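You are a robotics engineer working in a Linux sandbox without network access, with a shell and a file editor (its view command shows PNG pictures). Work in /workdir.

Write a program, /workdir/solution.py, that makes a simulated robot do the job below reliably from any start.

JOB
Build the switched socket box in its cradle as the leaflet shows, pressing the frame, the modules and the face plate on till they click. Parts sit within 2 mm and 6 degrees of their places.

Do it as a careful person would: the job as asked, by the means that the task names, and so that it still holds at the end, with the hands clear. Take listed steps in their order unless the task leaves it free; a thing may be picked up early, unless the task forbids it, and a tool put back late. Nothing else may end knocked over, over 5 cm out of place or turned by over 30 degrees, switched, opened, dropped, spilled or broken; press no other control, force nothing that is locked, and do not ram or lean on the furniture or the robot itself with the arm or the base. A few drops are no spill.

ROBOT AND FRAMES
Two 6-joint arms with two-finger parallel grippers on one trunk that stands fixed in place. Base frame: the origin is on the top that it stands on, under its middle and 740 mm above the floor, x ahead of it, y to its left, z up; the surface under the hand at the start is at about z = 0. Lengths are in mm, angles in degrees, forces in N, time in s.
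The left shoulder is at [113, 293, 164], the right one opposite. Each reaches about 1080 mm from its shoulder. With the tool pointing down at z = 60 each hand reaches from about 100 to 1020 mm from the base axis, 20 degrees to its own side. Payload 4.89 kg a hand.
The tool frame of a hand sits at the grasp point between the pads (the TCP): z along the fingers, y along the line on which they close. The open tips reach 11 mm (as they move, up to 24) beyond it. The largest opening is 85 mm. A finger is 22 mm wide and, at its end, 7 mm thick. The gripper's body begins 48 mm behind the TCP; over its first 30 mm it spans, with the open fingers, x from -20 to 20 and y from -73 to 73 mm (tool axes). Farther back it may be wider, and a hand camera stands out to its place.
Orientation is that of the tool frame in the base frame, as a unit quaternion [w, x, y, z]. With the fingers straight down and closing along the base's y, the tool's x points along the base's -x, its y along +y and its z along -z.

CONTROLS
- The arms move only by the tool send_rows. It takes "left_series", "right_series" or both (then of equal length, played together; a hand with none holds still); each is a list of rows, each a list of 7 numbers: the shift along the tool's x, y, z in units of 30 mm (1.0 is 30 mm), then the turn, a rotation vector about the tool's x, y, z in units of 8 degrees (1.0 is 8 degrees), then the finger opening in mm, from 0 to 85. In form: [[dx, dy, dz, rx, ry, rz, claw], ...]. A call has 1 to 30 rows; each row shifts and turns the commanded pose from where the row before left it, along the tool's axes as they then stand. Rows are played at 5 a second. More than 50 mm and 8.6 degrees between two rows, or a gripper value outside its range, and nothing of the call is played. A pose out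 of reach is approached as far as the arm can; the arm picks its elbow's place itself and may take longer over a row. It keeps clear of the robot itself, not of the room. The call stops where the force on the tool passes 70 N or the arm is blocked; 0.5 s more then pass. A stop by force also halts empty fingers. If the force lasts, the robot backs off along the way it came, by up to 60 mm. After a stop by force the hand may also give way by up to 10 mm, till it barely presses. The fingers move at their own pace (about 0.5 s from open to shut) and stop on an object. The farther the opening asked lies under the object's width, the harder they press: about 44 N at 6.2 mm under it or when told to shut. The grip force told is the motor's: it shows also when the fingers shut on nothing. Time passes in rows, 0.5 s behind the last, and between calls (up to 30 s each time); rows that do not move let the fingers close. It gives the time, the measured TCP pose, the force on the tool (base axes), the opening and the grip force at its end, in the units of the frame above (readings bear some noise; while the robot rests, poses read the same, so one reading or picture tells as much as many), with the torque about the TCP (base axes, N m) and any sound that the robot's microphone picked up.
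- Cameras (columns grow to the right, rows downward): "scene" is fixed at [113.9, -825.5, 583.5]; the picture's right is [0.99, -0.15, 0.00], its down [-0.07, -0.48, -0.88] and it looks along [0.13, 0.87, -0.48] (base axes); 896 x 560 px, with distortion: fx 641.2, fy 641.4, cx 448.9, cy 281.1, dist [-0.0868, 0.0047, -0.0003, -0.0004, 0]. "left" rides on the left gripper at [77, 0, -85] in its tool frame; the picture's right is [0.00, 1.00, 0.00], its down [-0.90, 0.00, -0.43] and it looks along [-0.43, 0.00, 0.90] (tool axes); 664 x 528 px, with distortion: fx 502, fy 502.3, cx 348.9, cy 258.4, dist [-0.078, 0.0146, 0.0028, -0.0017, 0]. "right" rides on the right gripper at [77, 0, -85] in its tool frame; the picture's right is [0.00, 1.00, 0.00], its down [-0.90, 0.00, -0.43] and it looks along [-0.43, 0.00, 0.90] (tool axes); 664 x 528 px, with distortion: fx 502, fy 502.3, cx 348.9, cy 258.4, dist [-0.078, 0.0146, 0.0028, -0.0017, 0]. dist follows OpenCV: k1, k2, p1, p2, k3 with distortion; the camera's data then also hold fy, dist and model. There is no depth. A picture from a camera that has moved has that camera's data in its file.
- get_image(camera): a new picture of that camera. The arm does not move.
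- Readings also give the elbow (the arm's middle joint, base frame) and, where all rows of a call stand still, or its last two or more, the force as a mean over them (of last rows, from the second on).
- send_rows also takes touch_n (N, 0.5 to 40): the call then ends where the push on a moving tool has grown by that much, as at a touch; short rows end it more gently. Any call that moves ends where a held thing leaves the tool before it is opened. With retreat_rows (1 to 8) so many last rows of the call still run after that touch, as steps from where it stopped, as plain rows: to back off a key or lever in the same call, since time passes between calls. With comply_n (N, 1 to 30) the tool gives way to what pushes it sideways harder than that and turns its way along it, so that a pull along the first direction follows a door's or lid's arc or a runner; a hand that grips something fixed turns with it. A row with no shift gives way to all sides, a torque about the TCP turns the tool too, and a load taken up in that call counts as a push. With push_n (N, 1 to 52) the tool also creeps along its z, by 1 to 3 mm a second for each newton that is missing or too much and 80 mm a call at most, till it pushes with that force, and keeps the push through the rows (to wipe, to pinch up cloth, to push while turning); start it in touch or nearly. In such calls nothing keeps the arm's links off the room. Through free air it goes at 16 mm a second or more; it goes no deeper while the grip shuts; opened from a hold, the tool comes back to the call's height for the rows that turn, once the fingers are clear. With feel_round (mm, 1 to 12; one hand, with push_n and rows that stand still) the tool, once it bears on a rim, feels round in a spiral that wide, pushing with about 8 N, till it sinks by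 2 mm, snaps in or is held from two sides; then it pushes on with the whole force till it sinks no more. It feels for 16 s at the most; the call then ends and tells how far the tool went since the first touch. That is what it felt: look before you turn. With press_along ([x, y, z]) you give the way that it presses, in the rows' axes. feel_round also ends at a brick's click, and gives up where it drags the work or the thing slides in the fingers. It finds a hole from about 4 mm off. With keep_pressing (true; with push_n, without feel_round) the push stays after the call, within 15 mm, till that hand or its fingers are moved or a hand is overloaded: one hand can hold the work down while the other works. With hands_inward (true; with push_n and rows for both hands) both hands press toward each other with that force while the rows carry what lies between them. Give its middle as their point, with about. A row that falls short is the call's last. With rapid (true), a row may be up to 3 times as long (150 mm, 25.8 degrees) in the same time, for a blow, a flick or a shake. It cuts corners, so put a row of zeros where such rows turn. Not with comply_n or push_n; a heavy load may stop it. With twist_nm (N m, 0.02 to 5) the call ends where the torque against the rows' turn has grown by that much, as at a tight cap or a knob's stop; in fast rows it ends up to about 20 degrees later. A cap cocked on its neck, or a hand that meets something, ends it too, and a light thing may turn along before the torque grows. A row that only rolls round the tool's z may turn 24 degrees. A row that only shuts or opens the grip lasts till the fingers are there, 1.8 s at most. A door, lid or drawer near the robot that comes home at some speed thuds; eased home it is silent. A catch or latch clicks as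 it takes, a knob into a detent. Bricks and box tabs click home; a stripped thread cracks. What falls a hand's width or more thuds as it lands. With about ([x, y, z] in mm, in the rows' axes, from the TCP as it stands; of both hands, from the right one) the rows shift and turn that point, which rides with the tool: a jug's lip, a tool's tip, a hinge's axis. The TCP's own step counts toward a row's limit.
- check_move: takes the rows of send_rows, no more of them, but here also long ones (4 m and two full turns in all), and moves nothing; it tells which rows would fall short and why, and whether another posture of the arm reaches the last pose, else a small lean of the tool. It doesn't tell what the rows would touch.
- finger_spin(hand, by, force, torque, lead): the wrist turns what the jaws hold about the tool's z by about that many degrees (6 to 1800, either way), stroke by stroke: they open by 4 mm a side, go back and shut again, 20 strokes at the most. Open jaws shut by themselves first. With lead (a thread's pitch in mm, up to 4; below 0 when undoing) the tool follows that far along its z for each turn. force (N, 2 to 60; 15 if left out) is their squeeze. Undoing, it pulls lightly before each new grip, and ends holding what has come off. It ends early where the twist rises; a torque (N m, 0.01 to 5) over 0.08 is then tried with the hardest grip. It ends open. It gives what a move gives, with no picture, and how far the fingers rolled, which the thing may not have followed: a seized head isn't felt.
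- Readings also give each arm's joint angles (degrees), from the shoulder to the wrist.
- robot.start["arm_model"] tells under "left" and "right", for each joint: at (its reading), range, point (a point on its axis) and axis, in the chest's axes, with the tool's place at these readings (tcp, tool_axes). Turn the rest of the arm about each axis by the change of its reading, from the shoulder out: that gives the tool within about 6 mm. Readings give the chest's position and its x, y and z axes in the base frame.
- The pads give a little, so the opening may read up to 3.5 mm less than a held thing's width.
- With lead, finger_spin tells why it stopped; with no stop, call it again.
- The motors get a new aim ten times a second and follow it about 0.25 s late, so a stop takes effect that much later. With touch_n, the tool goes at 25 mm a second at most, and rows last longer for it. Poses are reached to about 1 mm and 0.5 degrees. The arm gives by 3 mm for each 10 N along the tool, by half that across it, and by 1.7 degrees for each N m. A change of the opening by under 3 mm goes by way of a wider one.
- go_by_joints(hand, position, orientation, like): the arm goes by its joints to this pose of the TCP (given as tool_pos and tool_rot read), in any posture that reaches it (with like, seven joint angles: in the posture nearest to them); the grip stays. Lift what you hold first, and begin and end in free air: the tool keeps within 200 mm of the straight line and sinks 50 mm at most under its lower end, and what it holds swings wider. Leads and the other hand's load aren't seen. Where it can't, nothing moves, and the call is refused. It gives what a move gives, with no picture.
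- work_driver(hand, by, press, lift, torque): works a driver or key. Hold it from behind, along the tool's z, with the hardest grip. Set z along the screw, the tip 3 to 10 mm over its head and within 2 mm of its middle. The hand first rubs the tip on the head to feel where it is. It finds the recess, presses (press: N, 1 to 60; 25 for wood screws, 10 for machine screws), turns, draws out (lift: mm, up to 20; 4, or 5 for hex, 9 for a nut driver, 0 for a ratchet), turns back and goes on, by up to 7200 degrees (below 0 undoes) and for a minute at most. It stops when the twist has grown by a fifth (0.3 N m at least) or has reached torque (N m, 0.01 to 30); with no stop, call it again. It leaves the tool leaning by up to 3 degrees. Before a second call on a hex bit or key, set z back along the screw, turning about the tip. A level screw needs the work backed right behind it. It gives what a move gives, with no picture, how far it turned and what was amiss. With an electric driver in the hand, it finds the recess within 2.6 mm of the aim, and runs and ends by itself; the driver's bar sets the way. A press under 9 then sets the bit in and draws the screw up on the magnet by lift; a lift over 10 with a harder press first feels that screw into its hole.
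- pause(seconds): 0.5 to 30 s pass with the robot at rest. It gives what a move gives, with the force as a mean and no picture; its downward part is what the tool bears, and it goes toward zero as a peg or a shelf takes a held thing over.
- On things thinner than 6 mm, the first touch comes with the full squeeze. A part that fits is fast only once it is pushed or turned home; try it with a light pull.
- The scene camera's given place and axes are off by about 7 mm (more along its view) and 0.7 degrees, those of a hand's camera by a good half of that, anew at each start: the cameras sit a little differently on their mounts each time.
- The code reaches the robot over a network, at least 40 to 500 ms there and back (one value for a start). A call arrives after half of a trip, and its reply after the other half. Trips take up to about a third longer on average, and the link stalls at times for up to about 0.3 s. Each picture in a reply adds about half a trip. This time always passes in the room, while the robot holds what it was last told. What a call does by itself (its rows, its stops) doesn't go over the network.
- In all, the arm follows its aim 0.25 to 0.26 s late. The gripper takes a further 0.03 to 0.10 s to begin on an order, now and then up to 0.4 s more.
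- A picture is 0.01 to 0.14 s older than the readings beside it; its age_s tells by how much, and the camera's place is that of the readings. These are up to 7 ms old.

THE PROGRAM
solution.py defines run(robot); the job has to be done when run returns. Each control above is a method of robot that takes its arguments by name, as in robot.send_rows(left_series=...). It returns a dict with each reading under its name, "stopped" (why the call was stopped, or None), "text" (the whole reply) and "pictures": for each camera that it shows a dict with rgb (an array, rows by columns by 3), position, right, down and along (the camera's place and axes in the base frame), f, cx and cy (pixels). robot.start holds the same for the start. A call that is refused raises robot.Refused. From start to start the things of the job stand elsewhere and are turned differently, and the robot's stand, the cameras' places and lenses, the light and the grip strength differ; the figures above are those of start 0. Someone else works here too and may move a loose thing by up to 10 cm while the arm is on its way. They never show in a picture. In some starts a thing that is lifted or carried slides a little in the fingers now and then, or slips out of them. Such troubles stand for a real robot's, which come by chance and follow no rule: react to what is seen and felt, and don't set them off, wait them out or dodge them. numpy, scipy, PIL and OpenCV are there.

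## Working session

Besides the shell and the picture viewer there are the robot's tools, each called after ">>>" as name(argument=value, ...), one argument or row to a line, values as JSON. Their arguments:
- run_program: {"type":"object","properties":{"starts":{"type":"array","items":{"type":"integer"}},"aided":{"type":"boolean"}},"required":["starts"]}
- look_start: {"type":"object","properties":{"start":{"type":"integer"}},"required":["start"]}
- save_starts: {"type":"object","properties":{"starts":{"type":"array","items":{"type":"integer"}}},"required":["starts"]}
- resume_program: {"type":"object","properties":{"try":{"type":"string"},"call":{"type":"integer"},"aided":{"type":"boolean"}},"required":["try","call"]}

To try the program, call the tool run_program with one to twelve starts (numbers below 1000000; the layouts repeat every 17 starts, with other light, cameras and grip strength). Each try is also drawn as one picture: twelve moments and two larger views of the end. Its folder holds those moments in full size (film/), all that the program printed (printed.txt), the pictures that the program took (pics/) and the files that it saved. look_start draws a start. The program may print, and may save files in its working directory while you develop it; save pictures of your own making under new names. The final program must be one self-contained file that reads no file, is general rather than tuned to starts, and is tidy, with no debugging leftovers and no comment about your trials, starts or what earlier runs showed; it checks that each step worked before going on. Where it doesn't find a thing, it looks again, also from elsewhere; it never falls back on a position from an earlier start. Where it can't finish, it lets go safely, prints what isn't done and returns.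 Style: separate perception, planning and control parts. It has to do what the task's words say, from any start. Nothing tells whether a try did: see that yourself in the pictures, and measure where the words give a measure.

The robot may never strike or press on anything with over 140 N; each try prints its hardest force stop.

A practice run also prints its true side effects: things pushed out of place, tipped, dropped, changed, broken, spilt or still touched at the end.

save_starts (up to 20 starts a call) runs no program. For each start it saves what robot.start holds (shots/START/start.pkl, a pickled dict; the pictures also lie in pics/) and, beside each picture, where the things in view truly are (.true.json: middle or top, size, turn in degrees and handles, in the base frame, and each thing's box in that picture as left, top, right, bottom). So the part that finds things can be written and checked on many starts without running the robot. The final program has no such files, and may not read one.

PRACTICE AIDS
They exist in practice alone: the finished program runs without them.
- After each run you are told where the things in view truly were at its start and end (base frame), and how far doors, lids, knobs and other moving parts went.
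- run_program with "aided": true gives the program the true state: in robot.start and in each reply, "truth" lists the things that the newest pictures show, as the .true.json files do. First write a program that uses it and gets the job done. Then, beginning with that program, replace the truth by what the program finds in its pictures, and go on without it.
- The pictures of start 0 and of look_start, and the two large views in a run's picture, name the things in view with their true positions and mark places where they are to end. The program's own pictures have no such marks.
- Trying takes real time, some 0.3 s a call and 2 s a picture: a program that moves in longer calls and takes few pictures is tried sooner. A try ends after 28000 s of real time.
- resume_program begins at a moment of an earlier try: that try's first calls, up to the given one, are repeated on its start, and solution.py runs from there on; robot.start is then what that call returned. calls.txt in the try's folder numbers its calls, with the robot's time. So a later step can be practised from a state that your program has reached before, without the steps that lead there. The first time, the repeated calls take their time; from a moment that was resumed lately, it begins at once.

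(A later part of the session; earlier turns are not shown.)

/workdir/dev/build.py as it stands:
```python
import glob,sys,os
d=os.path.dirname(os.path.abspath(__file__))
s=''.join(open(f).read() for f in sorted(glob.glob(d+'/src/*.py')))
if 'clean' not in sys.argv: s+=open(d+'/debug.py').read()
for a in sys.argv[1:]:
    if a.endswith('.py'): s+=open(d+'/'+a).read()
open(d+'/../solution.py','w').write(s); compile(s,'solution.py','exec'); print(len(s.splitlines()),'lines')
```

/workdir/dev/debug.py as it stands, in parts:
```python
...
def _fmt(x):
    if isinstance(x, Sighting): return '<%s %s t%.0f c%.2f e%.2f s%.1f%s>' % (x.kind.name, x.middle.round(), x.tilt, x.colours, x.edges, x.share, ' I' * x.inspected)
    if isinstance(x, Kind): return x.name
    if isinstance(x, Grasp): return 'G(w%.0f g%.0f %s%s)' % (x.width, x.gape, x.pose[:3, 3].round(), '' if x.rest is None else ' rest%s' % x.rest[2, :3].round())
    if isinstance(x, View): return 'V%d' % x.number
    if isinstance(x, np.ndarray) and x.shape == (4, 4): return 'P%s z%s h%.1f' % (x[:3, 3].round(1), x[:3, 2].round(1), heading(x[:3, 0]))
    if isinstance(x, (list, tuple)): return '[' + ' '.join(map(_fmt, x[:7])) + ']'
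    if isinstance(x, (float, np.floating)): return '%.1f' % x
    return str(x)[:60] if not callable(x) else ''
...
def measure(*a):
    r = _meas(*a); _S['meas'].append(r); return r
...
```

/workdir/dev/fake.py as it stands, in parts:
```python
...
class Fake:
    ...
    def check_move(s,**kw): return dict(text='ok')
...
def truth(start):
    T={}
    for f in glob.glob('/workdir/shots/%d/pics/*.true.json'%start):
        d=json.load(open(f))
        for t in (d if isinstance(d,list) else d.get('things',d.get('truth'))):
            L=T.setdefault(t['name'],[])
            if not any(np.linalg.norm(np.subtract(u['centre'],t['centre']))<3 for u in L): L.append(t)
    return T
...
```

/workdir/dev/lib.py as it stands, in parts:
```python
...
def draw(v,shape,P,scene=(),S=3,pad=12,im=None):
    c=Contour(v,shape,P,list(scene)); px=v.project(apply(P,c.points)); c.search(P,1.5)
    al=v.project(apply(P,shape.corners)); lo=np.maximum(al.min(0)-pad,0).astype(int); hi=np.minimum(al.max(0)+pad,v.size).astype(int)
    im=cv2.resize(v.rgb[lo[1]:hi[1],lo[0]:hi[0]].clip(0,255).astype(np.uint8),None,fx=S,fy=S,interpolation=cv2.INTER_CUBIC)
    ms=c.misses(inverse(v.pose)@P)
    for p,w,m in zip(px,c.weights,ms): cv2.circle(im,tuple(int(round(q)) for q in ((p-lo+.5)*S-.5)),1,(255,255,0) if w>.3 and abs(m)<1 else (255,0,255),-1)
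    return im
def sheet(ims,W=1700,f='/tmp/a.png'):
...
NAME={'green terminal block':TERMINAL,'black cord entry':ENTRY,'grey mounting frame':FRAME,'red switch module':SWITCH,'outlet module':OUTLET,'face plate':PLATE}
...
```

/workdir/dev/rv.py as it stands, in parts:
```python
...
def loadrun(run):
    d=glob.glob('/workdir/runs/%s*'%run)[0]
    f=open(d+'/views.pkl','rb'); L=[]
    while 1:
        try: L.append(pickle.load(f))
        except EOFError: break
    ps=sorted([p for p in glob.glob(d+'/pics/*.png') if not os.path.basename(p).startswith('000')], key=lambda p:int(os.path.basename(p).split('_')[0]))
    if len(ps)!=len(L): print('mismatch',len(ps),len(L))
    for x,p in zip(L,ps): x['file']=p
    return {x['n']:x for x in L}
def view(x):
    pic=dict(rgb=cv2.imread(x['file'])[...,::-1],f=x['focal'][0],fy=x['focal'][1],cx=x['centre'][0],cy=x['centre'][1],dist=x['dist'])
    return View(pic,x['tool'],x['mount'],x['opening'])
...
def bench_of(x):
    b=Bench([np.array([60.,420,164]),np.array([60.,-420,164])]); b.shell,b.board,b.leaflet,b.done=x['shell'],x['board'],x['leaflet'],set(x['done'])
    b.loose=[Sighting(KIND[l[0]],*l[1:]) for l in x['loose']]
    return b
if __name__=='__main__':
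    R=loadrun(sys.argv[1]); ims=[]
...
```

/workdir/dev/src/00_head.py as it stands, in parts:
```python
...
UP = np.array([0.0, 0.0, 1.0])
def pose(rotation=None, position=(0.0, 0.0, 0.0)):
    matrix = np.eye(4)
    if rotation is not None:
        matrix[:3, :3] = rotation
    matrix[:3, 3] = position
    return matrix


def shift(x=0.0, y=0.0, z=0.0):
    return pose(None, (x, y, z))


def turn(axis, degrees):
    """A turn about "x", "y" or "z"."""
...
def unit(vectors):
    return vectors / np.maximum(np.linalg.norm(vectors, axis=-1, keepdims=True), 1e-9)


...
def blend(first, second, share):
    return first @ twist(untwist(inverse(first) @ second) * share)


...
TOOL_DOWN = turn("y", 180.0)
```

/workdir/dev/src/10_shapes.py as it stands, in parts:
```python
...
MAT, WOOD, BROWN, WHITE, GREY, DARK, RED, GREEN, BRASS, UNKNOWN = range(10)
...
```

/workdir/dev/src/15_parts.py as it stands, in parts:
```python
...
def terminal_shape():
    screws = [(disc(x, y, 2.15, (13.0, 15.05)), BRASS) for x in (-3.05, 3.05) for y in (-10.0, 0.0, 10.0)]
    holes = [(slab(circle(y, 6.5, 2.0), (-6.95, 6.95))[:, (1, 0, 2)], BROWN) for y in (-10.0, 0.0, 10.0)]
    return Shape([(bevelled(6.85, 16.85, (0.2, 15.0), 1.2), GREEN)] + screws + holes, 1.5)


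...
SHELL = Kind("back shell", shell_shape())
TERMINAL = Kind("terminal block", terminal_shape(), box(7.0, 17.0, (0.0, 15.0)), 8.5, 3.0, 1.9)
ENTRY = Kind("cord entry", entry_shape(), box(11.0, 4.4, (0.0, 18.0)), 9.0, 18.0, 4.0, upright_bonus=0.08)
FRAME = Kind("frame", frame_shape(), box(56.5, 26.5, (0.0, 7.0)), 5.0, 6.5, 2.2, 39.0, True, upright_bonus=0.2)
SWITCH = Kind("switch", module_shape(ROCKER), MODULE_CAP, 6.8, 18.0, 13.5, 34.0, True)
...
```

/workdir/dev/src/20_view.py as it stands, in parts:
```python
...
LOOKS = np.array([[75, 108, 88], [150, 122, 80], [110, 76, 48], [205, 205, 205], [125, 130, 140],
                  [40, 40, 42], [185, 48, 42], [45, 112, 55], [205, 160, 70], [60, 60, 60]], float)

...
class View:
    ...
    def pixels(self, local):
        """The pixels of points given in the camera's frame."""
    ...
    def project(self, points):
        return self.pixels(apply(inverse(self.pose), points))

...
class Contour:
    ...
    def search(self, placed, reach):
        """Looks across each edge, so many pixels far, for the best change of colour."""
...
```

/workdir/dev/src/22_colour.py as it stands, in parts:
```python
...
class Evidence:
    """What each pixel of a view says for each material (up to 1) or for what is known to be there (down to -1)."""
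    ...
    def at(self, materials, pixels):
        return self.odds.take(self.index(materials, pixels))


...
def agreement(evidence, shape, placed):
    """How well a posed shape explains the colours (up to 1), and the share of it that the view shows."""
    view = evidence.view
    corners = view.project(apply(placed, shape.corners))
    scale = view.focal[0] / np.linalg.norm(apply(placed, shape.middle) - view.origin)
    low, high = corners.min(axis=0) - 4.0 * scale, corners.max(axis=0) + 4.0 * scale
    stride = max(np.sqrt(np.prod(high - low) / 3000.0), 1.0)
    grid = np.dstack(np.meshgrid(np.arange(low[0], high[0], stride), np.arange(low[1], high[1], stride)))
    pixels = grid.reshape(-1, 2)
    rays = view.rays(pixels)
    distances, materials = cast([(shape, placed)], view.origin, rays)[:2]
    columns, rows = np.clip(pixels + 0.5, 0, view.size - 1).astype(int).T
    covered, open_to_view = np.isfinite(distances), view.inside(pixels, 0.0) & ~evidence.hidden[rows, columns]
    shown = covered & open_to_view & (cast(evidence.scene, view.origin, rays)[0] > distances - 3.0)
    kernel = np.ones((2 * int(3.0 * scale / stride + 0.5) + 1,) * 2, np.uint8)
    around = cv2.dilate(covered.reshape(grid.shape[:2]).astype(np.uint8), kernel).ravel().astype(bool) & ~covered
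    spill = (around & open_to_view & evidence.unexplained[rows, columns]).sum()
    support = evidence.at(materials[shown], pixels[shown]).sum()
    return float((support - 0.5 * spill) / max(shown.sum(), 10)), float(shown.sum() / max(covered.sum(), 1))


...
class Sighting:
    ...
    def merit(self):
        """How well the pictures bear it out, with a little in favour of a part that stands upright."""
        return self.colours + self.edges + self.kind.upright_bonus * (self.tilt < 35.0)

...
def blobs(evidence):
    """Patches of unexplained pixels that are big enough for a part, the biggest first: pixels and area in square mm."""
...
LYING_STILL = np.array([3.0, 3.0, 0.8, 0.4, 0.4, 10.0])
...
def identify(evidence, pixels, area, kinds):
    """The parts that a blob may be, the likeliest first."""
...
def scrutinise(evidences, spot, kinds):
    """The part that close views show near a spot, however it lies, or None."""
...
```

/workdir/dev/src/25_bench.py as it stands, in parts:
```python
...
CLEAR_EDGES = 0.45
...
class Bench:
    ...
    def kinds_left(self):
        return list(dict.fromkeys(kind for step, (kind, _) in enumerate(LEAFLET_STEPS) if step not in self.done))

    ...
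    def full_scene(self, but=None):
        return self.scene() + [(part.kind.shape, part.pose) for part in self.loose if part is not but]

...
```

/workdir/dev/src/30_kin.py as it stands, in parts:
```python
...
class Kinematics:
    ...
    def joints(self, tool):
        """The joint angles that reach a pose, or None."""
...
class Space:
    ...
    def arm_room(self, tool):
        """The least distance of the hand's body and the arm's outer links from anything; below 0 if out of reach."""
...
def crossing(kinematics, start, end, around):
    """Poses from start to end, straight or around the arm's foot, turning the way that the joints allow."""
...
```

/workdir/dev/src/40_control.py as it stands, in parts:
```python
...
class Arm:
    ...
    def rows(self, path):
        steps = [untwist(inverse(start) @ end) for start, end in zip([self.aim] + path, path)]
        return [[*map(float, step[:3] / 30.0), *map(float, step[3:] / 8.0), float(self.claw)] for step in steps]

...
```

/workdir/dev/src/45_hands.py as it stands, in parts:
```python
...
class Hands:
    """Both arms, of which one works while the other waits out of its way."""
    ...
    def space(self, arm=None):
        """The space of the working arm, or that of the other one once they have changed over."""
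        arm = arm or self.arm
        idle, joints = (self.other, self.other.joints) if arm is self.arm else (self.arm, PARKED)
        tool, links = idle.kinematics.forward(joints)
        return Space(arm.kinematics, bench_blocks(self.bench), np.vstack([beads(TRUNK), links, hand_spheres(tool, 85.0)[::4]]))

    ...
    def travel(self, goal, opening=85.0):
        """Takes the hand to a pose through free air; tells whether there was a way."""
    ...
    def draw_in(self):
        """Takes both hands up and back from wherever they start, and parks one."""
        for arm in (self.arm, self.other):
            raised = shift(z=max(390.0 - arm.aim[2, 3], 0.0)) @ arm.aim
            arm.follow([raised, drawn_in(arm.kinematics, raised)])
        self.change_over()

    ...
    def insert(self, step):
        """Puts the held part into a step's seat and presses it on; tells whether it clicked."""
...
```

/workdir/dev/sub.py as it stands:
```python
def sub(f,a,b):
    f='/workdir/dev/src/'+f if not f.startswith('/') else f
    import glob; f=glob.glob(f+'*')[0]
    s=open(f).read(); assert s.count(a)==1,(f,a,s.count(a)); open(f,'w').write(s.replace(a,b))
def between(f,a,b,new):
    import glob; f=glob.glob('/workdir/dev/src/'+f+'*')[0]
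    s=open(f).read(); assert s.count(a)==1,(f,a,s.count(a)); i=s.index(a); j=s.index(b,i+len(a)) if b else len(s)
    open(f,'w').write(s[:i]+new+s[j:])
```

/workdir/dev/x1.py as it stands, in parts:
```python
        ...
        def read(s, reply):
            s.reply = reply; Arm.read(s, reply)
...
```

View /tmp/a.png

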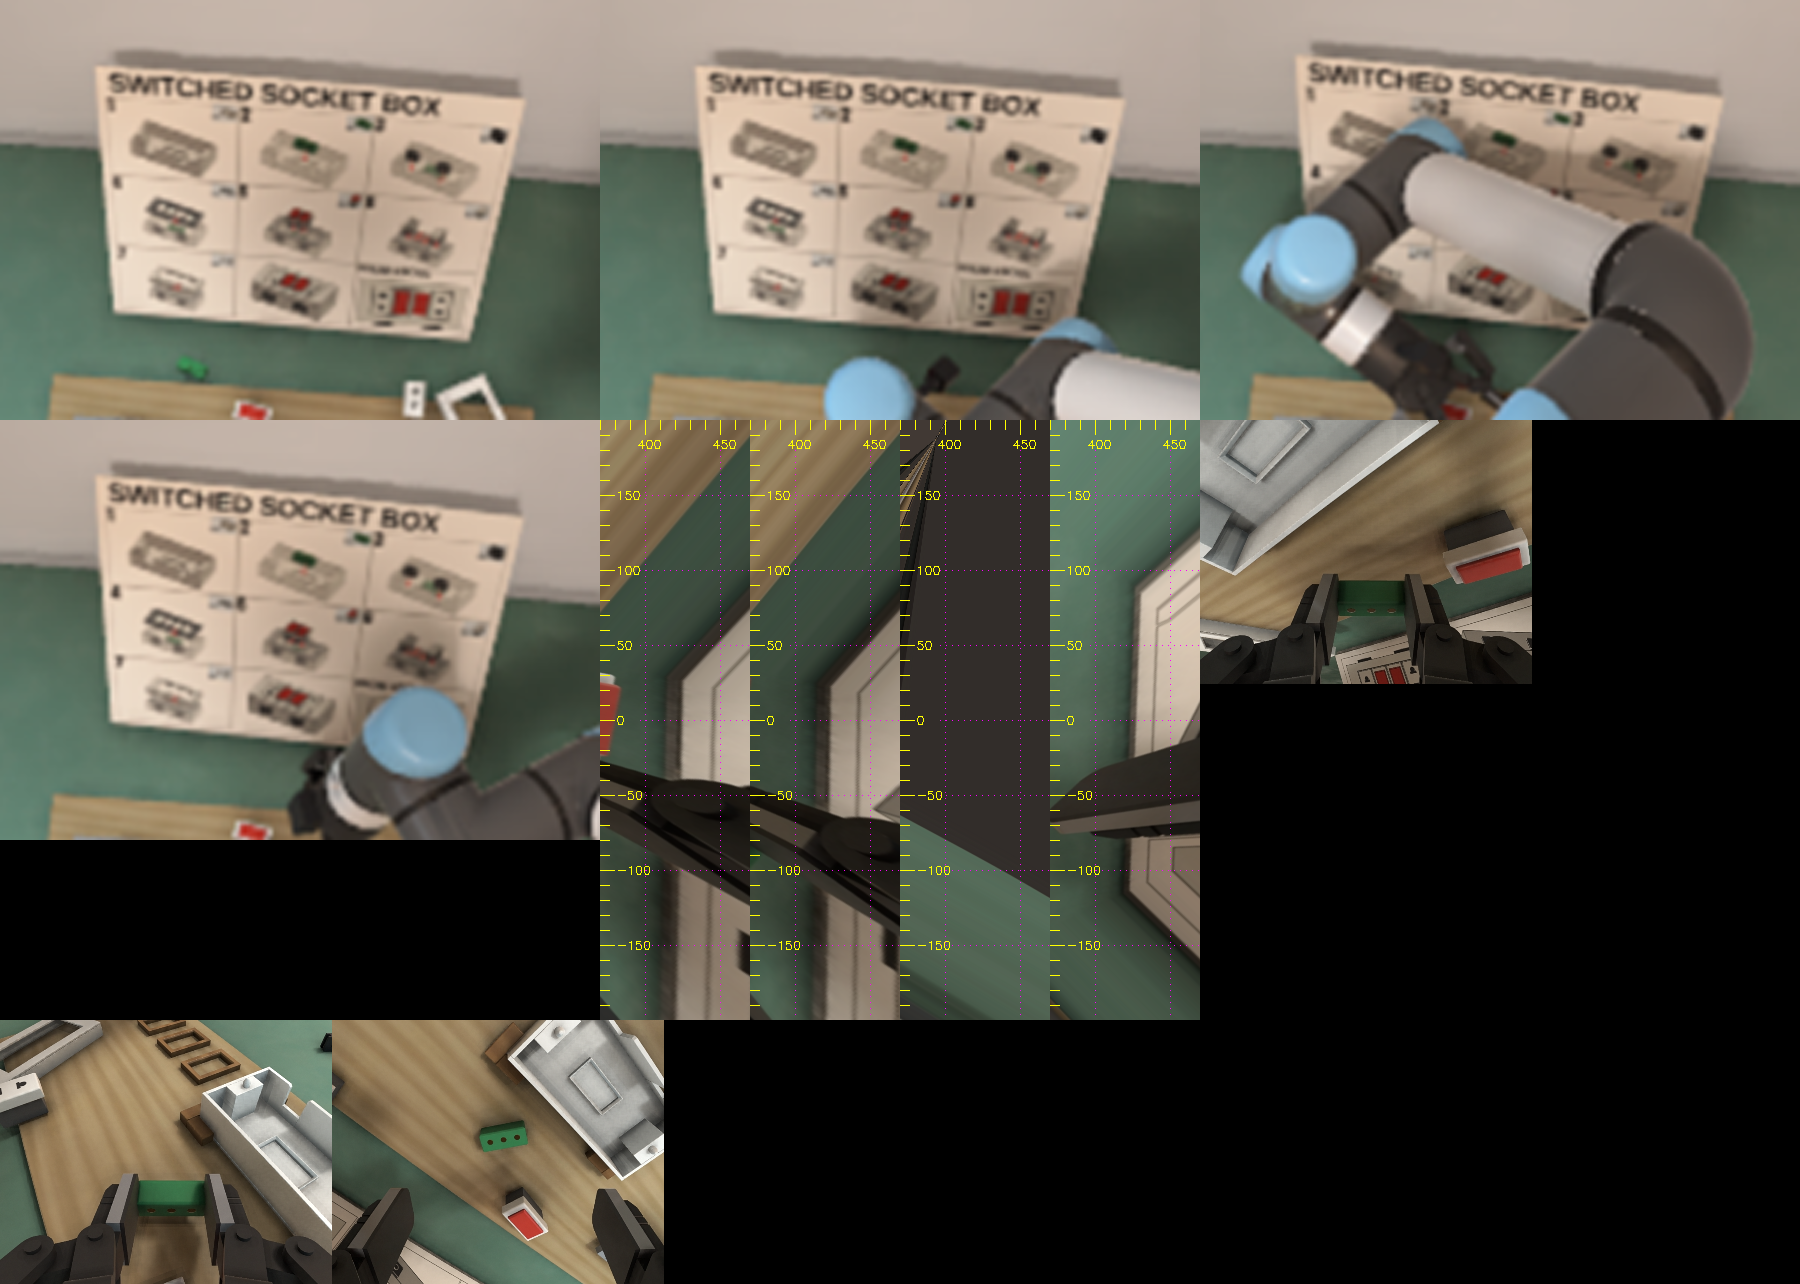

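```bash
cd /workdir/dev; cat > /tmp/t3.py <<'EOF'
import sys; sys.path.insert(0,'/workdir/dev')
from fake import *
R=loadrun('013_start112')
b=bench_of(R[76]); vs=[view(R[n]) for n in (73,76)]
b.loose=[p for p in b.loose if p.kind is not TERMINAL]
ev=[Evidence(v,b.full_scene()) for v in vs]; spot=np.array([265,-35,16.])
e=ev[0];c=e.view.project(spot)
d,px,area=min([(np.linalg.norm(p[::7]-c,axis=1).min(),p,a) for p,a in blobs(e)],key=lambda b:b[0])
ims=[]
for s in identify(e,px,area,b.kinds_left())[:2]:
    t=measure(ev,s.kind,s.pose,LYING_STILL)
    ims+=[draw(v,t.kind.shape,t.pose,S=4) for v in vs]
for e in ev:
    c=e.view.project(spot).astype(int)
    for m in (GREEN,BRASS,BROWN):
        ims.append(cv2.resize(np.dstack([e.view.fits[m,c[1]-50:c[1]+50,c[0]-55:c[0]+55]*255]*3).astype(np.uint8),None,fx=2.6,fy=2.6))
sheet(ims,W=1800)
EOF
python3 /tmp/t3.py
```

```text
(no output)
```

View /tmp/a.png

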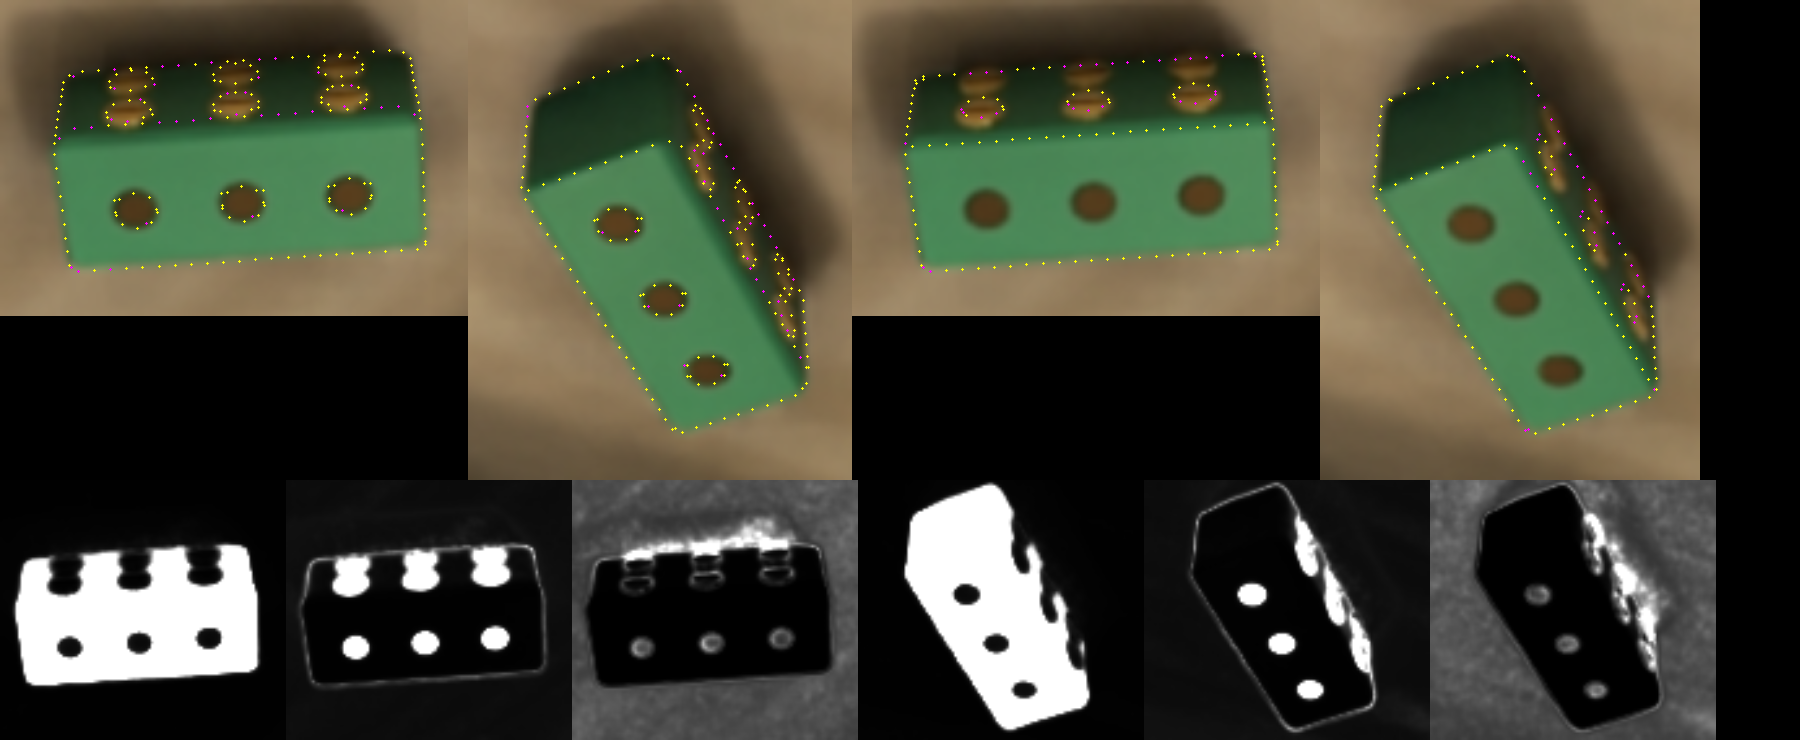

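```bash
cd /workdir/dev; ls -lt | head -40; ls /workdir/shots | head -30 | tr '\n' ' '
```

```text
total 216
-rw-r--r-- 1 agent agent 1370 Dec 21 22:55 x1.py
-rw-r--r-- 1 agent agent 2700 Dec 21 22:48 fake.py
-rwxr-xr-x 1 agent agent  353 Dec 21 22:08 L
-rw-r--r-- 1 agent agent 6922 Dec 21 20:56 debug.py
-rw-r--r-- 1 agent agent  919 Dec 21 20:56 w3.py
-rw-r--r-- 1 agent agent 2920 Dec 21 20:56 lib.py
-rw-r--r-- 1 agent agent  568 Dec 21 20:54 w2.py
-rw-r--r-- 1 agent agent  545 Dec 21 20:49 w1.py
-rw-r--r-- 1 agent agent 1266 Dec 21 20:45 rv.py
-rw-r--r-- 1 agent agent  422 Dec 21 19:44 v15.py
-rw-r--r-- 1 agent agent  371 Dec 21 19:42 build.py
-rw-r--r-- 1 agent agent 3337 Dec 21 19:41 cal0.pkl
-rw-r--r-- 1 agent agent 3336 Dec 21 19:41 cal1.pkl
-rw-r--r-- 1 agent agent 1007 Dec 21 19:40 v13.py
-rw-r--r-- 1 agent agent 3487 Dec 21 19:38 dims2.py
-rw-r--r-- 1 agent agent  947 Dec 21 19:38 v14.py
-rw-r--r-- 1 agent agent 2467 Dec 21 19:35 v10.py
-rw-r--r-- 1 agent agent  627 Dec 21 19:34 v12.py
-rw-r--r-- 1 agent agent  513 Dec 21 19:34 v11.py
-rw-r--r-- 1 agent agent  446 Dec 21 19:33 sub.py
drwxr-xr-x 2 agent agent 4096 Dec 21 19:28 src
-rw-r--r-- 1 agent agent  131 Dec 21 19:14 two.sh
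-rw-r--r-- 1 agent agent 2828 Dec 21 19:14 v9.py
-rw-r--r-- 1 agent agent  393 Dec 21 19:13 prof.py
-rw-r--r-- 1 agent agent 2293 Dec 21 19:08 v8.py
-rw-r--r-- 1 agent agent  787 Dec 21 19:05 v7.py
-rw-r--r-- 1 agent agent 1266 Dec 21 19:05 v6.py
-rw-r--r-- 1 agent agent 1640 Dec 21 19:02 v5.py
-rw-r--r-- 1 agent agent  648 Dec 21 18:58 v4.py
-rw-r--r-- 1 agent agent 1595 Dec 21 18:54 v3.py
-rw-r--r-- 1 agent agent 1857 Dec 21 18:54 dims.py
-rw-r--r-- 1 agent agent 1441 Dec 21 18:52 v2.py
-rw-r--r-- 1 agent agent 6540 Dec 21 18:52 cal.pkl
-rw-r--r-- 1 agent agent  801 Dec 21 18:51 v1.py
-rw-r--r-- 1 agent agent  466 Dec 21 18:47 show2.py
-rw-r--r-- 1 agent agent 5130 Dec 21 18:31 exp1.py
-rw-r--r-- 1 agent agent  501 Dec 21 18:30 tk2.py
-rw-r--r-- 1 agent agent 1113 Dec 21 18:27 show1.py
-rw-r--r-- 1 agent agent 3561 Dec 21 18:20 stub.py
0 1 10 11 12 13 14 15 16 2 3 4 5 6 7 8 9 
```

```bash
cd /workdir/dev; cat > ev1.py <<'EOF'
# replays the examinations of logged runs:  ev1.py RUNPREFIX [odd|false|all] [part k/n]
from rv import *
import re
def cases(prefix):
    for d in sorted(glob.glob('/workdir/runs/%s*'%prefix)):
        run=os.path.basename(d); spot=None; seen=[]
        if not os.path.exists(d+'/views.pkl'): continue
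        R=loadrun(run)
        for l in open(d+'/log.txt'):
            m=re.search(r'inspect <(.*?) \[(.*?)\]',l)
            if m: spot=np.array(m.group(2).split(),float)
            m=re.search(r'examined \[(V.*?)\]',l)
            if m:
                ns=[int(n[1:]) for n in m.group(1).split()]
                ts=[t for n in ns for t in R[n]['truth'] if t['name'] in NAME and np.linalg.norm(np.subtract(t['centre'],spot))<30]
                t=min(ts,key=lambda t:np.linalg.norm(np.subtract(t['centre'],spot)),default=None)
                if sum(np.linalg.norm(spot-s)<10 for s in seen)<2: yield run,[R[n] for n in ns],spot,t
                seen.append(spot)
if __name__=='__main__':
    mode=sys.argv[2]; k,n=map(int,sys.argv[3].split('/'))
    cs=[c for c in cases(sys.argv[1]) if mode=='all' or (c[3] is None)==(mode=='false') and (mode=='false' or (c[3]['tilt']>10)==(mode=='odd'))]
    for run,xs,spot,t in cs[k::n]:
        b=bench_of(xs[-1]); b.loose=[p for p in b.loose if np.linalg.norm(p.middle-spot)>25 and p.edges>.45]
        vs=[view(x) for x in xs]
        s=scrutinise([Evidence(v,b.full_scene()) for v in vs],spot,b.kinds_left())
        bad=s is not None and s.edges>CLEAR_EDGES and s.colours>.1 if t is None else s is None or s.kind is not NAME[t['name']] or abs(s.tilt-t['tilt'])>8 or np.linalg.norm(s.middle-t['centre'])>2.5 or s.edges<CLEAR_EDGES
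        print('BAD' if bad else 'ok ',run,[x['n'] for x in xs],spot,t and (t['name'][-8:],t['tilt']),s and '%s t%.0f c%.2f e%.2f'%(s.kind.name,s.tilt,s.colours,s.edges),'' if not(t and s) else (s.middle-t['centre']).round(1),flush=True)
EOF
cat > two.sh <<'EOF'
#!/bin/bash
python3 "$@" 0/2 > /tmp/o0 2>&1 & python3 "$@" 1/2 > /tmp/o1 2>&1; wait; cat /tmp/o0 /tmp/o1 | sort -k2
EOF
chmod +x two.sh; time ./two.sh ev1.py 013 odd | tee /tmp/odd0.txt; ./two.sh ev1.py 013 false > /tmp/false0.txt; grep -c . /tmp/false0.txt; grep BAD /tmp/false0.txt
```

```text
ok  013_start102 [245, 248] [188. 181.  10.] ('h module', 84) switch t84 c0.75 e0.57 [ 0.4  0.6 -0.3]
ok  013_start103 [205, 208] [159. 229.   4.] ('rd entry', 90) cord entry t90 c0.80 e0.49 [ 0.5 -0.4  0.6]
ok  013_start103 [49, 52] [282. 331.   7.] ('al block', 180) terminal block t180 c0.75 e0.79 [ 0.3  0.6 -1.5]
ok  013_start103 [62, 65] [282. 332.   6.] ('al block', 180) terminal block t180 c0.73 e0.72 [ 0.2  0.1 -1.3]
ok  013_start103 [85, 88] [225. 135.  16.] ('al block', 90) terminal block t90 c0.66 e0.73 [0.  0.5 0. ]
ok  013_start105 [286, 289] [300. -38.  16.] ('rd entry', 90) cord entry t90 c0.53 e0.59 [0.7 0.  0.2]
ok  013_start106 [210, 213] [467.  53.  10.] ('h module', 84) switch t83 c0.69 e0.66 [ 0.4 -0.4 -0.6]
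ok  013_start106 [231, 234] [155.  15.  10.] ('h module', 84) switch t83 c0.66 e0.67 [ 0.4 -0.1  0.3]
ok  013_start106 [398, 401] [355.  83.  19.] ('t module', 84) outlet t84 c0.58 e0.66 [ 0.1 -0.5 -0.1]
ok  013_start108 [286, 289] [ 464. -232.   10.] ('h module', 84) switch t83 c0.55 e0.57 [ 0.6 -0.1  0.4]
ok  013_start108 [292, 295] [ 467. -234.   10.] ('h module', 84) switch t83 c0.47 e0.50 [ 0.7 -0.3 -0.2]
ok  013_start111 [277, 280] [192. 186.  10.] ('t module', 84) outlet t83 c0.66 e0.48 [0.2 0.7 0.1]
ok  013_start111 [297, 300] [155.  55.  10.] ('t module', 84) outlet t84 c0.58 e0.69 [0.1 0.1 0.1]
ok  013_start111 [317, 320] [155.  -5.  10.] ('t module', 84) outlet t83 c0.62 e0.70 [-0.2  0.7 -0.1]
ok  013_start112 [116, 119] [262. -18.  16.] ('al block', 90) terminal block t91 c0.76 e0.74 [-0.8  1.  -0. ]
ok  013_start112 [434, 437] [93. 82. 10.] ('h module', 84) switch t83 c0.67 e0.77 [-0.1  0.1  0.2]
ok  013_start112 [466, 469] [267.  -3.  19.] ('h module', 84) switch t83 c0.71 e0.77 [ 0.1 -0.1  0.7]
ok  013_start112 [50, 53] [353.  94.   7.] ('al block', 90) terminal block t90 c0.74 e0.58 [ 0.3  0.2 -0.4]
ok  013_start112 [98, 101] [265. -35.  16.] ('al block', 90) terminal block t91 c0.76 e0.77 [0.1 0.8 0.1]
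ok  013_start113 [350, 353] [139. -87.  10.] ('t module', 84) outlet t83 c0.54 e0.53 [-0.1  0.   0.2]
ok  013_start113 [384, 387] [104. -17.  10.] ('t module', 84) outlet t84 c0.68 e0.57 [ 0.2  0.8 -0.2]
ok  013_start113 [50, 53] [398.  15.   7.] ('al block', 25) terminal block t24 c0.74 e0.67 [0.1 0.1 0.7]
ok  013_start117 [313, 316] [403.  43.  14.] ('t module', 21) outlet t21 c0.88 e0.82 [ 0.1  0.6 -0.6]
BAD 013_start105 [109, 112] [306. -36.  16.] ('rd entry', 90) face plate t90 c-0.30 e0.10 [-14.2 -18.6  33.5]
BAD 013_start105 [292, 295] [298. -41.  23.] ('rd entry', 90) cord entry t180 c0.45 e0.42 [ 3.1  0.1 -2.3]
BAD 013_start105 [310, 313] [305. -24.  22.] ('rd entry', 90) cord entry t0 c0.41 e0.24 [ 1.9 -0.5 -2.6]
BAD 013_start112 [456, 459] [266.  -5.  19.] ('h module', 84) outlet t83 c0.66 e0.58 [ 1.2 -0.   0.5]
BAD 013_start112 [73, 76] [265. -35.  16.] ('al block', 90) terminal block t180 c0.67 e0.73 [ 0.3 -0.1 -0. ]
BAD 013_start113 [372, 375] [105. -15.  10.] ('t module', 84) outlet t84 c0.45 e0.43 [0.1 0.6 0.1]
36
BAD 013_start102 [82, 85] [264. 126.  20.] None cord entry t86 c0.41 e0.49 
real	1m5.296s
user	2m0.252s
sys	0m0.999s
```

```bash
cd /workdir/dev; python3 - <<'EOF'
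from sub import *
sub('15','(-6.95, 6.95))[:, (1, 0, 2)], BROWN)','(-6.95, 6.95))[:, (1, 0, 2)], BRASS)')
sub('20','[205, 160, 70]','[150, 105, 45]')
sub('22','''    support = evidence.at(materials[shown], pixels[shown]).sum()
''','''    odds = evidence.odds[:, rows[shown], columns[shown]]
    due = odds[materials[shown], np.arange(shown.sum())]
    support = (due - 0.5 * (odds[np.unique(shape.materials)].max(axis=0) - due)).sum()
''')
EOF
./two.sh ev1.py 013 odd > /tmp/odd1.txt; paste <(cut -c1-28,62-100 /tmp/odd1.txt) | head -0; python3 - <<'EOF'
import re
a=open('/tmp/odd0.txt').read().splitlines(); b=open('/tmp/odd1.txt').read().splitlines()
A={l[4:28]:l for l in a}
for l in b:
    o=A[l[4:28]]; f=lambda s:s[:3]+' '+re.search(r'\) (.*?) \[',s).group(1)
    print(l[4:28],f(o),'->',f(l))
EOF
```

```text
013_start102 [245, 248]  ok  switch t84 c0.75 e0.57 -> ok  switch t84 c0.74 e0.57
013_start103 [205, 208]  ok  cord entry t90 c0.80 e0.49 -> ok  cord entry t90 c0.80 e0.49
013_start103 [49, 52] [2 ok  terminal block t180 c0.75 e0.79 -> ok  terminal block t180 c0.75 e0.77
013_start103 [62, 65] [2 ok  terminal block t180 c0.73 e0.72 -> ok  terminal block t180 c0.73 e0.71
013_start103 [85, 88] [2 ok  terminal block t90 c0.66 e0.73 -> ok  terminal block t90 c0.66 e0.71
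013_start105 [286, 289]  ok  cord entry t90 c0.53 e0.59 -> ok  cord entry t90 c0.53 e0.59
013_start106 [210, 213]  ok  switch t83 c0.69 e0.66 -> ok  switch t83 c0.67 e0.66
013_start106 [231, 234]  ok  switch t83 c0.66 e0.67 -> ok  switch t83 c0.64 e0.67
013_start106 [398, 401]  ok  outlet t84 c0.58 e0.66 -> ok  outlet t84 c0.56 e0.66
013_start108 [286, 289]  ok  switch t83 c0.55 e0.57 -> ok  switch t83 c0.55 e0.57
013_start108 [292, 295]  ok  switch t83 c0.47 e0.50 -> ok  switch t83 c0.47 e0.50
013_start111 [277, 280]  ok  outlet t83 c0.66 e0.48 -> ok  outlet t83 c0.65 e0.48
013_start111 [297, 300]  ok  outlet t84 c0.58 e0.69 -> ok  outlet t84 c0.57 e0.69
013_start111 [317, 320]  ok  outlet t83 c0.62 e0.70 -> ok  outlet t83 c0.61 e0.70
013_start112 [116, 119]  ok  terminal block t91 c0.76 e0.74 -> ok  terminal block t91 c0.77 e0.72
013_start112 [434, 437]  ok  switch t83 c0.67 e0.77 -> ok  switch t83 c0.66 e0.77
013_start112 [466, 469]  ok  switch t83 c0.71 e0.77 -> ok  switch t83 c0.71 e0.77
013_start112 [50, 53] [3 ok  terminal block t90 c0.74 e0.58 -> ok  terminal block t90 c0.76 e0.54
013_start112 [98, 101] [ ok  terminal block t91 c0.76 e0.77 -> ok  terminal block t91 c0.78 e0.74
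013_start113 [350, 353]  ok  outlet t83 c0.54 e0.53 -> ok  outlet t83 c0.52 e0.53
013_start113 [384, 387]  ok  outlet t84 c0.68 e0.57 -> ok  outlet t84 c0.65 e0.57
013_start113 [50, 53] [3 ok  terminal block t24 c0.74 e0.67 -> ok  terminal block t24 c0.73 e0.63
013_start117 [313, 316]  ok  outlet t21 c0.88 e0.82 -> ok  outlet t21 c0.88 e0.82
013_start105 [109, 112]  BAD face plate t90 c-0.30 e0.10 -> BAD face plate t90 c-0.30 e0.09
013_start105 [292, 295]  BAD cord entry t180 c0.45 e0.42 -> BAD cord entry t180 c0.45 e0.42
013_start105 [310, 313]  BAD cord entry t0 c0.41 e0.24 -> BAD cord entry t0 c0.41 e0.24
013_start112 [456, 459]  BAD outlet t83 c0.66 e0.58 -> BAD outlet t83 c0.65 e0.58
013_start112 [73, 76] [2 BAD terminal block t180 c0.67 e0.73 -> BAD terminal block t180 c0.64 e0.74
013_start113 [372, 375]  BAD outlet t84 c0.45 e0.43 -> BAD outlet t84 c0.35 e0.43
```

```bash
cd /workdir/dev; python3 - <<'EOF'
from sub import *
sub('22','''    support = (due - 0.5 * (odds[np.unique(shape.materials)].max(axis=0) - due)).sum()
    return float((support - 0.5 * spill) / max(shown.sum(), 10)), float''','''    support = due - 0.5 * (odds[np.unique(shape.materials)].max(axis=0) - due)
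    weights = np.where((BRASS in shape.materials) & ((materials[shown] == BRASS) | (odds[BRASS] > 0.35)), 3.0, 1.0)
    return float((support @ weights - 0.5 * spill) / max(weights.sum(), 10)), float''')
sub('22','''"""How well a posed shape explains the colours (up to 1), and the share of it that the view shows."""''','''"""How well a posed shape explains the colours (up to 1; small brass marks count extra), and the share of it in view."""''')
EOF
cat > /tmp/t3.py <<'EOF'
import sys; sys.path.insert(0,'/workdir/dev')
from ev1 import *
for run,xs,spot,t in cases('013'):
    if not t or 'terminal' not in t['name']: continue
    b=bench_of(xs[-1]); b.loose=[p for p in b.loose if np.linalg.norm(p.middle-spot)>25 and p.edges>.45]
    ev=[Evidence(view(x),b.full_scene()) for x in xs]; out={}
    for e in ev:
        c=e.view.project(spot)
        d,px,area=min([(np.linalg.norm(p[::7]-c,axis=1).min(),p,a) for p,a in blobs(e)],key=lambda b:b[0])
        for s in identify(e,px,area,[TERMINAL])[:3]:
            m=measure(ev,s.kind,s.pose,LYING_STILL); k=(round(m.tilt/90)*90,*np.round(m.pose[:2,2])); out[k]=max(out.get(k,(0,)),(round(m.merit,2),round(m.colours,2)))
    print(run,xs[0]['n'],t['tilt'],[(k[0],float(v[0]),float(v[1])) for k,v in sorted(out.items(),key=lambda kv:-kv[1][0])])
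EOF
python3 /tmp/t3.py
```

```text
013_start102 49 0 [(0, 1.35, 0.66), (180, 0.81, 0.26), (90, 0.81, 0.33)]
013_start103 49 180 [(180, 1.44, 0.67), (90, 1.12, 0.55), (0, 0.82, 0.29), (90, 0.66, 0.38)]
013_start103 62 180 [(180, 1.37, 0.66), (90, 1.07, 0.53), (0, 0.73, 0.27)]
013_start103 85 90 [(90, 1.26, 0.55), (180, 1.21, 0.55), (90, 0.93, 0.39), (0, 0.72, 0.23)]
013_start103 107 0 [(0, 1.32, 0.57), (180, 0.96, 0.22), (90, 0.75, 0.24), (90, 0.61, 0.22)]
013_start104 50 0 [(0, 1.33, 0.61), (180, 0.9, 0.28), (90, 0.54, 0.2)]
013_start105 50 0 [(0, 1.28, 0.64), (90, 0.8, 0.35), (180, 0.77, 0.26), (90, 0.56, 0.22)]
013_start106 50 0 [(0, 1.43, 0.65), (90, 1.0, 0.38), (180, 0.92, 0.27), (90, 0.6, 0.24)]
013_start107 49 0 [(0, 1.37, 0.62), (180, 0.9, 0.24), (90, 0.73, 0.28)]
013_start108 50 0 [(0, 1.2, 0.47), (180, 0.73, 0.08), (90, 0.42, 0.05)]
013_start111 50 0 [(0, 1.37, 0.67), (180, 0.84, 0.26), (90, 0.8, 0.32)]
013_start111 69 0 [(0, 1.39, 0.63), (90, 0.89, 0.3), (180, 0.88, 0.23)]
013_start112 50 90 [(90, 1.2, 0.65), (180, 1.12, 0.6), (90, 1.02, 0.59), (0, 0.63, 0.22)]
013_start112 73 90 [(90, 1.24, 0.59), (180, 1.19, 0.45), (0, 0.74, 0.21)]
013_start112 98 90 [(90, 1.45, 0.71), (180, 1.38, 0.62), (90, 1.0, 0.49), (0, 0.92, 0.36)]
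013_start112 116 90 [(90, 1.44, 0.71), (180, 1.21, 0.6), (0, 0.93, 0.36), (90, 0.9, 0.46)]
013_start112 353 0 []
013_start113 50 25 [(180, 0.44, 0.2), (90, 0.39, 0.15), (0, 0.38, 0.13), (90, 0.14, -0.0)]
013_start117 49 0 [(0, 1.46, 0.67), (180, 0.99, 0.24), (90, 0.82, 0.26), (90, 0.66, 0.24)]
013_start117 71 0 [(0, 1.49, 0.64), (180, 0.99, 0.24), (90, 0.91, 0.28), (90, 0.71, 0.23)]
013_start118 62 0 [(0, 1.41, 0.69), (180, 0.89, 0.3), (90, 0.57, 0.24)]
```

```bash
cd /workdir/dev; python3 - <<'EOF'
from sub import *
sub('22','''        return self.colours + self.edges + self.kind.upright_bonus * (self.tilt < 35.0)''','''        return self.colours + self.edges + self.kind.upright_bonus * self.pose[2, 2]''')
sub('15','8.5, 3.0, 1.9)','8.5, 3.0, 1.9, upright_bonus=0.1)')
sub('15','upright_bonus=0.08','upright_bonus=0.05')
sub('15','upright_bonus=0.2','upright_bonus=0.1')
EOF
cat w3.py; cat > /tmp/t3.py <<'EOF'
import sys; sys.path.insert(0,'/workdir/dev')
from fake import *
for s in range(17):
    T=truth(s); print(s,[(n.split()[1][:5] if 'outlet' not in n else 'outl',t['centre'][:2],t['tilt']) for n in NAME for t in T.get(n,[]) if t['centre'][0]<190 and abs(t['centre'][1])>200 or t['centre'][0]<90], sum(len(T.get(n,[])) for n in NAME))
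R=loadrun('013_start108')
print({tuple(t['centre']) for x in R.values() for t in x['truth'] if 'switch' in t['name']})
EOF
python3 /tmp/t3.py
```

```text
from fake import *
R=loadrun('012')
for n,xy in ((645,(263,-399)),(681,(155,-185))):
    r,j,T=setup(2); x=R[n]; b=bench_of(x); j.bench=j.hands.bench=b
    part=min(b.loose,key=lambda p:np.linalg.norm(p.middle[:2]-xy)); print(part.middle)
    for arm in (j.hands.arm,j.hands.other):
        sp=j.hands.space(arm)
        print(arm.side,[g.pose[:3,3] for g in fitting_grasps(sp,part,5,b.seat(5),arm.tool)])
        sp=sp.without(part)
        for flip in (0,180):
            g=part.pose@turn('z',flip)@shift(2.5,0,20.2)@TOOL_DOWN@shift(z=-22.4)
            print('  pick',[round(sp.arm_room(g@shift(z=-k)),1) for k in (0,12,26,45)], sp.finger_room(g,54), sp.kinematics.joints(g))
            g=b.seat(5)@shift(2.5,0,20.2)@turn('z',flip)@TOOL_DOWN@shift(z=-22.4)
            print('  place',[round(sp.arm_room(g@shift(z=-k)),1) for k in (0,12,26,45)], [sp.finger_room(g@shift(z=-k),o) for k in (0,12) for o in (40,48)])
0 [('termi', [108.0, 264.0], 0)] 9
1 [] 8
2 [('outl', [141.0, -261.0], 0)] 9
3 [] 8
4 [] 9
5 [] 9
6 [] 8
7 [('cord', [126.0, 213.0], 0)] 9
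8 [] 9
9 [('outl', [189.0, -274.0], 0)] 9
10 [('cord', [21.0, -112.0], 0), ('outl', [0.0, -220.0], 0)] 8
11 [] 7
12 [('switc', [142.0, -241.0], 84)] 8
13 [] 7
14 [] 9
15 [('switc', [75.0, -127.0], 0)] 8
16 [('termi', [137.0, -214.0], 0)] 9
{(466.0, -234.0, 10.0), (144.0, -339.0, 15.0)}
```

```bash
cd /workdir/dev; cat > x2.py <<'EOF'

import pickle, re
def run(robot):
    h = Hands(robot); h.draw_in(); arm = h.arm; k = arm.kinematics; print(arm.side)
    h.bench.leaflet = shift(900.0)
    home = shift(*(k.foot * (1, 1, 0) + (300, 260, 300))) @ TOOL_DOWN
    h.travel(home); sp = h.space(); rng = np.random.default_rng(int(abs(robot.start['right_tool_pos'][0]) * 10)); out = []
    while len(out) < 260:
        near = len(out) % 2 == 0
        if near:
            b, r = np.radians(rng.uniform(-20, 100)), rng.uniform(110, 330); p = k.foot * (1, 1, 0) + (r * np.cos(b), r * np.sin(b), rng.uniform(25, 130))
        else: p = np.array([rng.uniform(0, 260), rng.uniform(-60, 420), rng.uniform(25, 130)])
        d, t = rng.uniform(0, 360), rng.uniform(0, 50)
        g = shift(*p) @ turn('z', d) @ turn('y', t) @ turn('z', rng.uniform(0, 360)) @ TOOL_DOWN
        if k.joints(g) is None or not -25 < sp.arm_room(g) < 35: continue
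        out_dir = unit((p - k.foot) * (1, 1, 0)) if near else np.array([1.0, 0, 0])
        pre = shift(*(out_dir * 110 + UP * 70)) @ g
        if k.joints(pre) is None or sp.arm_room(pre) < 39: continue
        path = crossing(k, arm.aim, pre, True)
        path = [path[i] for i in np.linspace(0, len(path) - 1, 9).round().astype(int)[1:]] + [blend(pre, g, s) for s in np.linspace(0, 1, 14)[1:]]
        try: text = robot.check_move(**{arm.side + '_series': arm.rows(path)})['text']
        except robot.Refused as e: continue
        out.append((near, path, text))
    pickle.dump((out, h.other.joints), open('probe.pkl', 'wb'))
    print(out[0][2], out[1][2], out[2][2])
EOF
python3 build.py clean x2.py
```

```text
1967 lines
```

>>> run_program(
  starts=[6,10],
  aided=true,
)

```text
start 6: the program ran to its end; ended at 103 s after 267 calls; force stops 0; side effects: none; picture: runs/016_start6/film.png
truly, at the start (base frame, mm): green terminal block middle [412.0, 64.0, 17.0], turned -35.0 degrees; black cord entry middle [389.0, -225.0, 18.0], turned 46.0 degrees; black cord entry middle [337.0, -205.0, 18.0], turned 179.0 degrees; grey mounting frame middle [355.0, 65.0, 23.0], turned -90.0 degrees; outlet module middle [278.0, 22.0, 23.0], turned 17.0 degrees; red switch module middle [466.0, -234.0, 10.0], turned 159.0 degrees; outlet module middle [202.0, -307.0, 14.0], turned -87.0 degrees; face plate middle [380.0, -419.0, 15.0], turned 73.0 degrees; socket leaflet middle [593.0, -59.0, 133.0], turned -92.0 degrees; blue lead middle [387.0, -600.0, 3.0]; socket back shell middle [285.0, -125.0, 27.0], turned -90.0 degrees; socket work board middle [330.0, -125.0, 10.0], turned -90.0 degrees; blue lead plug middle [543.0, -580.0, 8.0],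 turned 179.0 degrees; blue connector middle [540.0, -620.0, 7.0], turned 180.0 degrees; green lead middle [367.0, -680.0, 3.0]; green lead plug middle [523.0, -660.0, 8.0], turned 180.0 degrees
truly, at the end (base frame, mm): green terminal block middle [412.0, 64.0, 17.0], turned -35.0 degrees; black cord entry middle [389.0, -225.0, 18.0], turned 46.0 degrees; black cord entry middle [337.0, -205.0, 18.0], turned 179.0 degrees; grey mounting frame middle [355.0, 65.0, 23.0], turned -90.0 degrees; outlet module middle [278.0, 22.0, 23.0], turned 17.0 degrees; red switch module middle [144.0, -339.0, 15.0], turned -144.0 degrees; red switch module middle [466.0, -234.0, 10.0], turned 159.0 degrees; outlet module middle [202.0, -307.0, 14.0], turned -87.0 degrees; face plate middle [380.0, -419.0, 15.0], turned 73.0 degrees; socket back shell middle [285.0, -125.0, 27.0], turned -90.0 degrees; socket work board middle [330.0, -125.0, 10.0], turned -90.0 degrees; socket leaflet middle [593.0, -59.0, 133.0], turned -92.0 degrees
right
right hand would fall short: row 20, 21 (row 20: the arm would meet the robot's body; short by 6.0 mm and 0.0 degrees; no clear posture reaches the last pose from here; it does with the tool turned by [-13.0, -7.0, 2.0] degrees about the base axes) right hand would fall short: row 21 (row 21: the arm would meet the robot's body; short by 6.0 mm and 0.0 degrees; no clear posture reaches the last pose from here; it does with the tool turned by [10.0, -7.0, -9.0] degrees about the base axes) right hand would fall short: row 19, 20, 21 (row 19: the arm would meet the robot's body; short by 11.0 mm and 0.0 degrees; no clear posture reaches the last pose from here; it does with the tool turned by [-12.0, -9.0, 2.0] degrees about the base axes)

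start 10: the program ran to its end; ended at 32 s after 266 calls; force stops 0; side effects: none; picture: runs/016_start10/film.png
truly, at the start (base frame, mm): green terminal block middle [354.0, 94.0, 7.0], turned -110.0 degrees; black cord entry middle [21.0, -112.0, 9.0], turned 152.0 degrees; grey mounting frame middle [255.0, 165.0, 23.0], turned -90.0 degrees; outlet module middle [0.0, -220.0, 14.0], turned 94.0 degrees; red switch module middle [131.0, 94.0, 24.0], turned -161.0 degrees; red switch module middle [296.0, 19.0, 24.0], turned 170.0 degrees; outlet module middle [327.0, -162.0, 23.0], turned 89.0 degrees; face plate middle [299.0, -243.0, 17.0], turned 28.0 degrees; socket leaflet middle [511.0, -18.0, 133.0], turned -91.0 degrees; red connector middle [440.0, 430.0, 7.0], turned -179.0 degrees; red lead plug middle [443.0, 470.0, 8.0], turned -178.0 degrees; yellow connector middle [420.0, 505.0, 7.0], turned 172.0 degrees; blue lead plug middle [443.0, -480.0, 8.0], turned 179.0 degrees; red lead middle [287.0, 451.0, 3.0]; yellow lead plug middle [423.0, 545.0, 8.0], turned 180.0 degrees; blue connector middle [440.0, -520.0, 7.0], turned 180.0 degrees
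truly, at the end (base frame, mm): green terminal block middle [354.0, 94.0, 7.0], turned -110.0 degrees; black cord entry middle [21.0, -112.0, 9.0], turned 152.0 degrees; black cord entry middle [122.0, 305.0, 9.0], turned -123.0 degrees; grey mounting frame middle [255.0, 165.0, 23.0], turned -90.0 degrees; outlet module middle [0.0, -220.0, 14.0], turned 94.0 degrees; red switch module middle [131.0, 94.0, 24.0], turned -161.0 degrees; red switch module middle [296.0, 19.0, 24.0], turned 170.0 degrees; outlet module middle [327.0, -162.0, 23.0], turned 89.0 degrees; face plate middle [299.0, -243.0, 17.0], turned 28.0 degrees; socket leaflet middle [511.0, -18.0, 133.0], turned -91.0 degrees; socket work board middle [230.0, -25.0, 10.0], turned -90.0 degrees; socket back shell middle [185.0, -25.0, 27.0], turned -90.0 degrees; blue lead plug middle [443.0, -480.0, 8.0], turned 179.0 degrees
right
every row is in reach every row is in reach right hand would fall short: row 18, 19, 20, 21 (row 18: the arm would meet the robot's body; short by 13.0 mm and 0.0 degrees; no clear posture reaches the last pose from here; it does with the tool turned by [-20.0, -10.0, 20.0] degrees about the base axes)
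```

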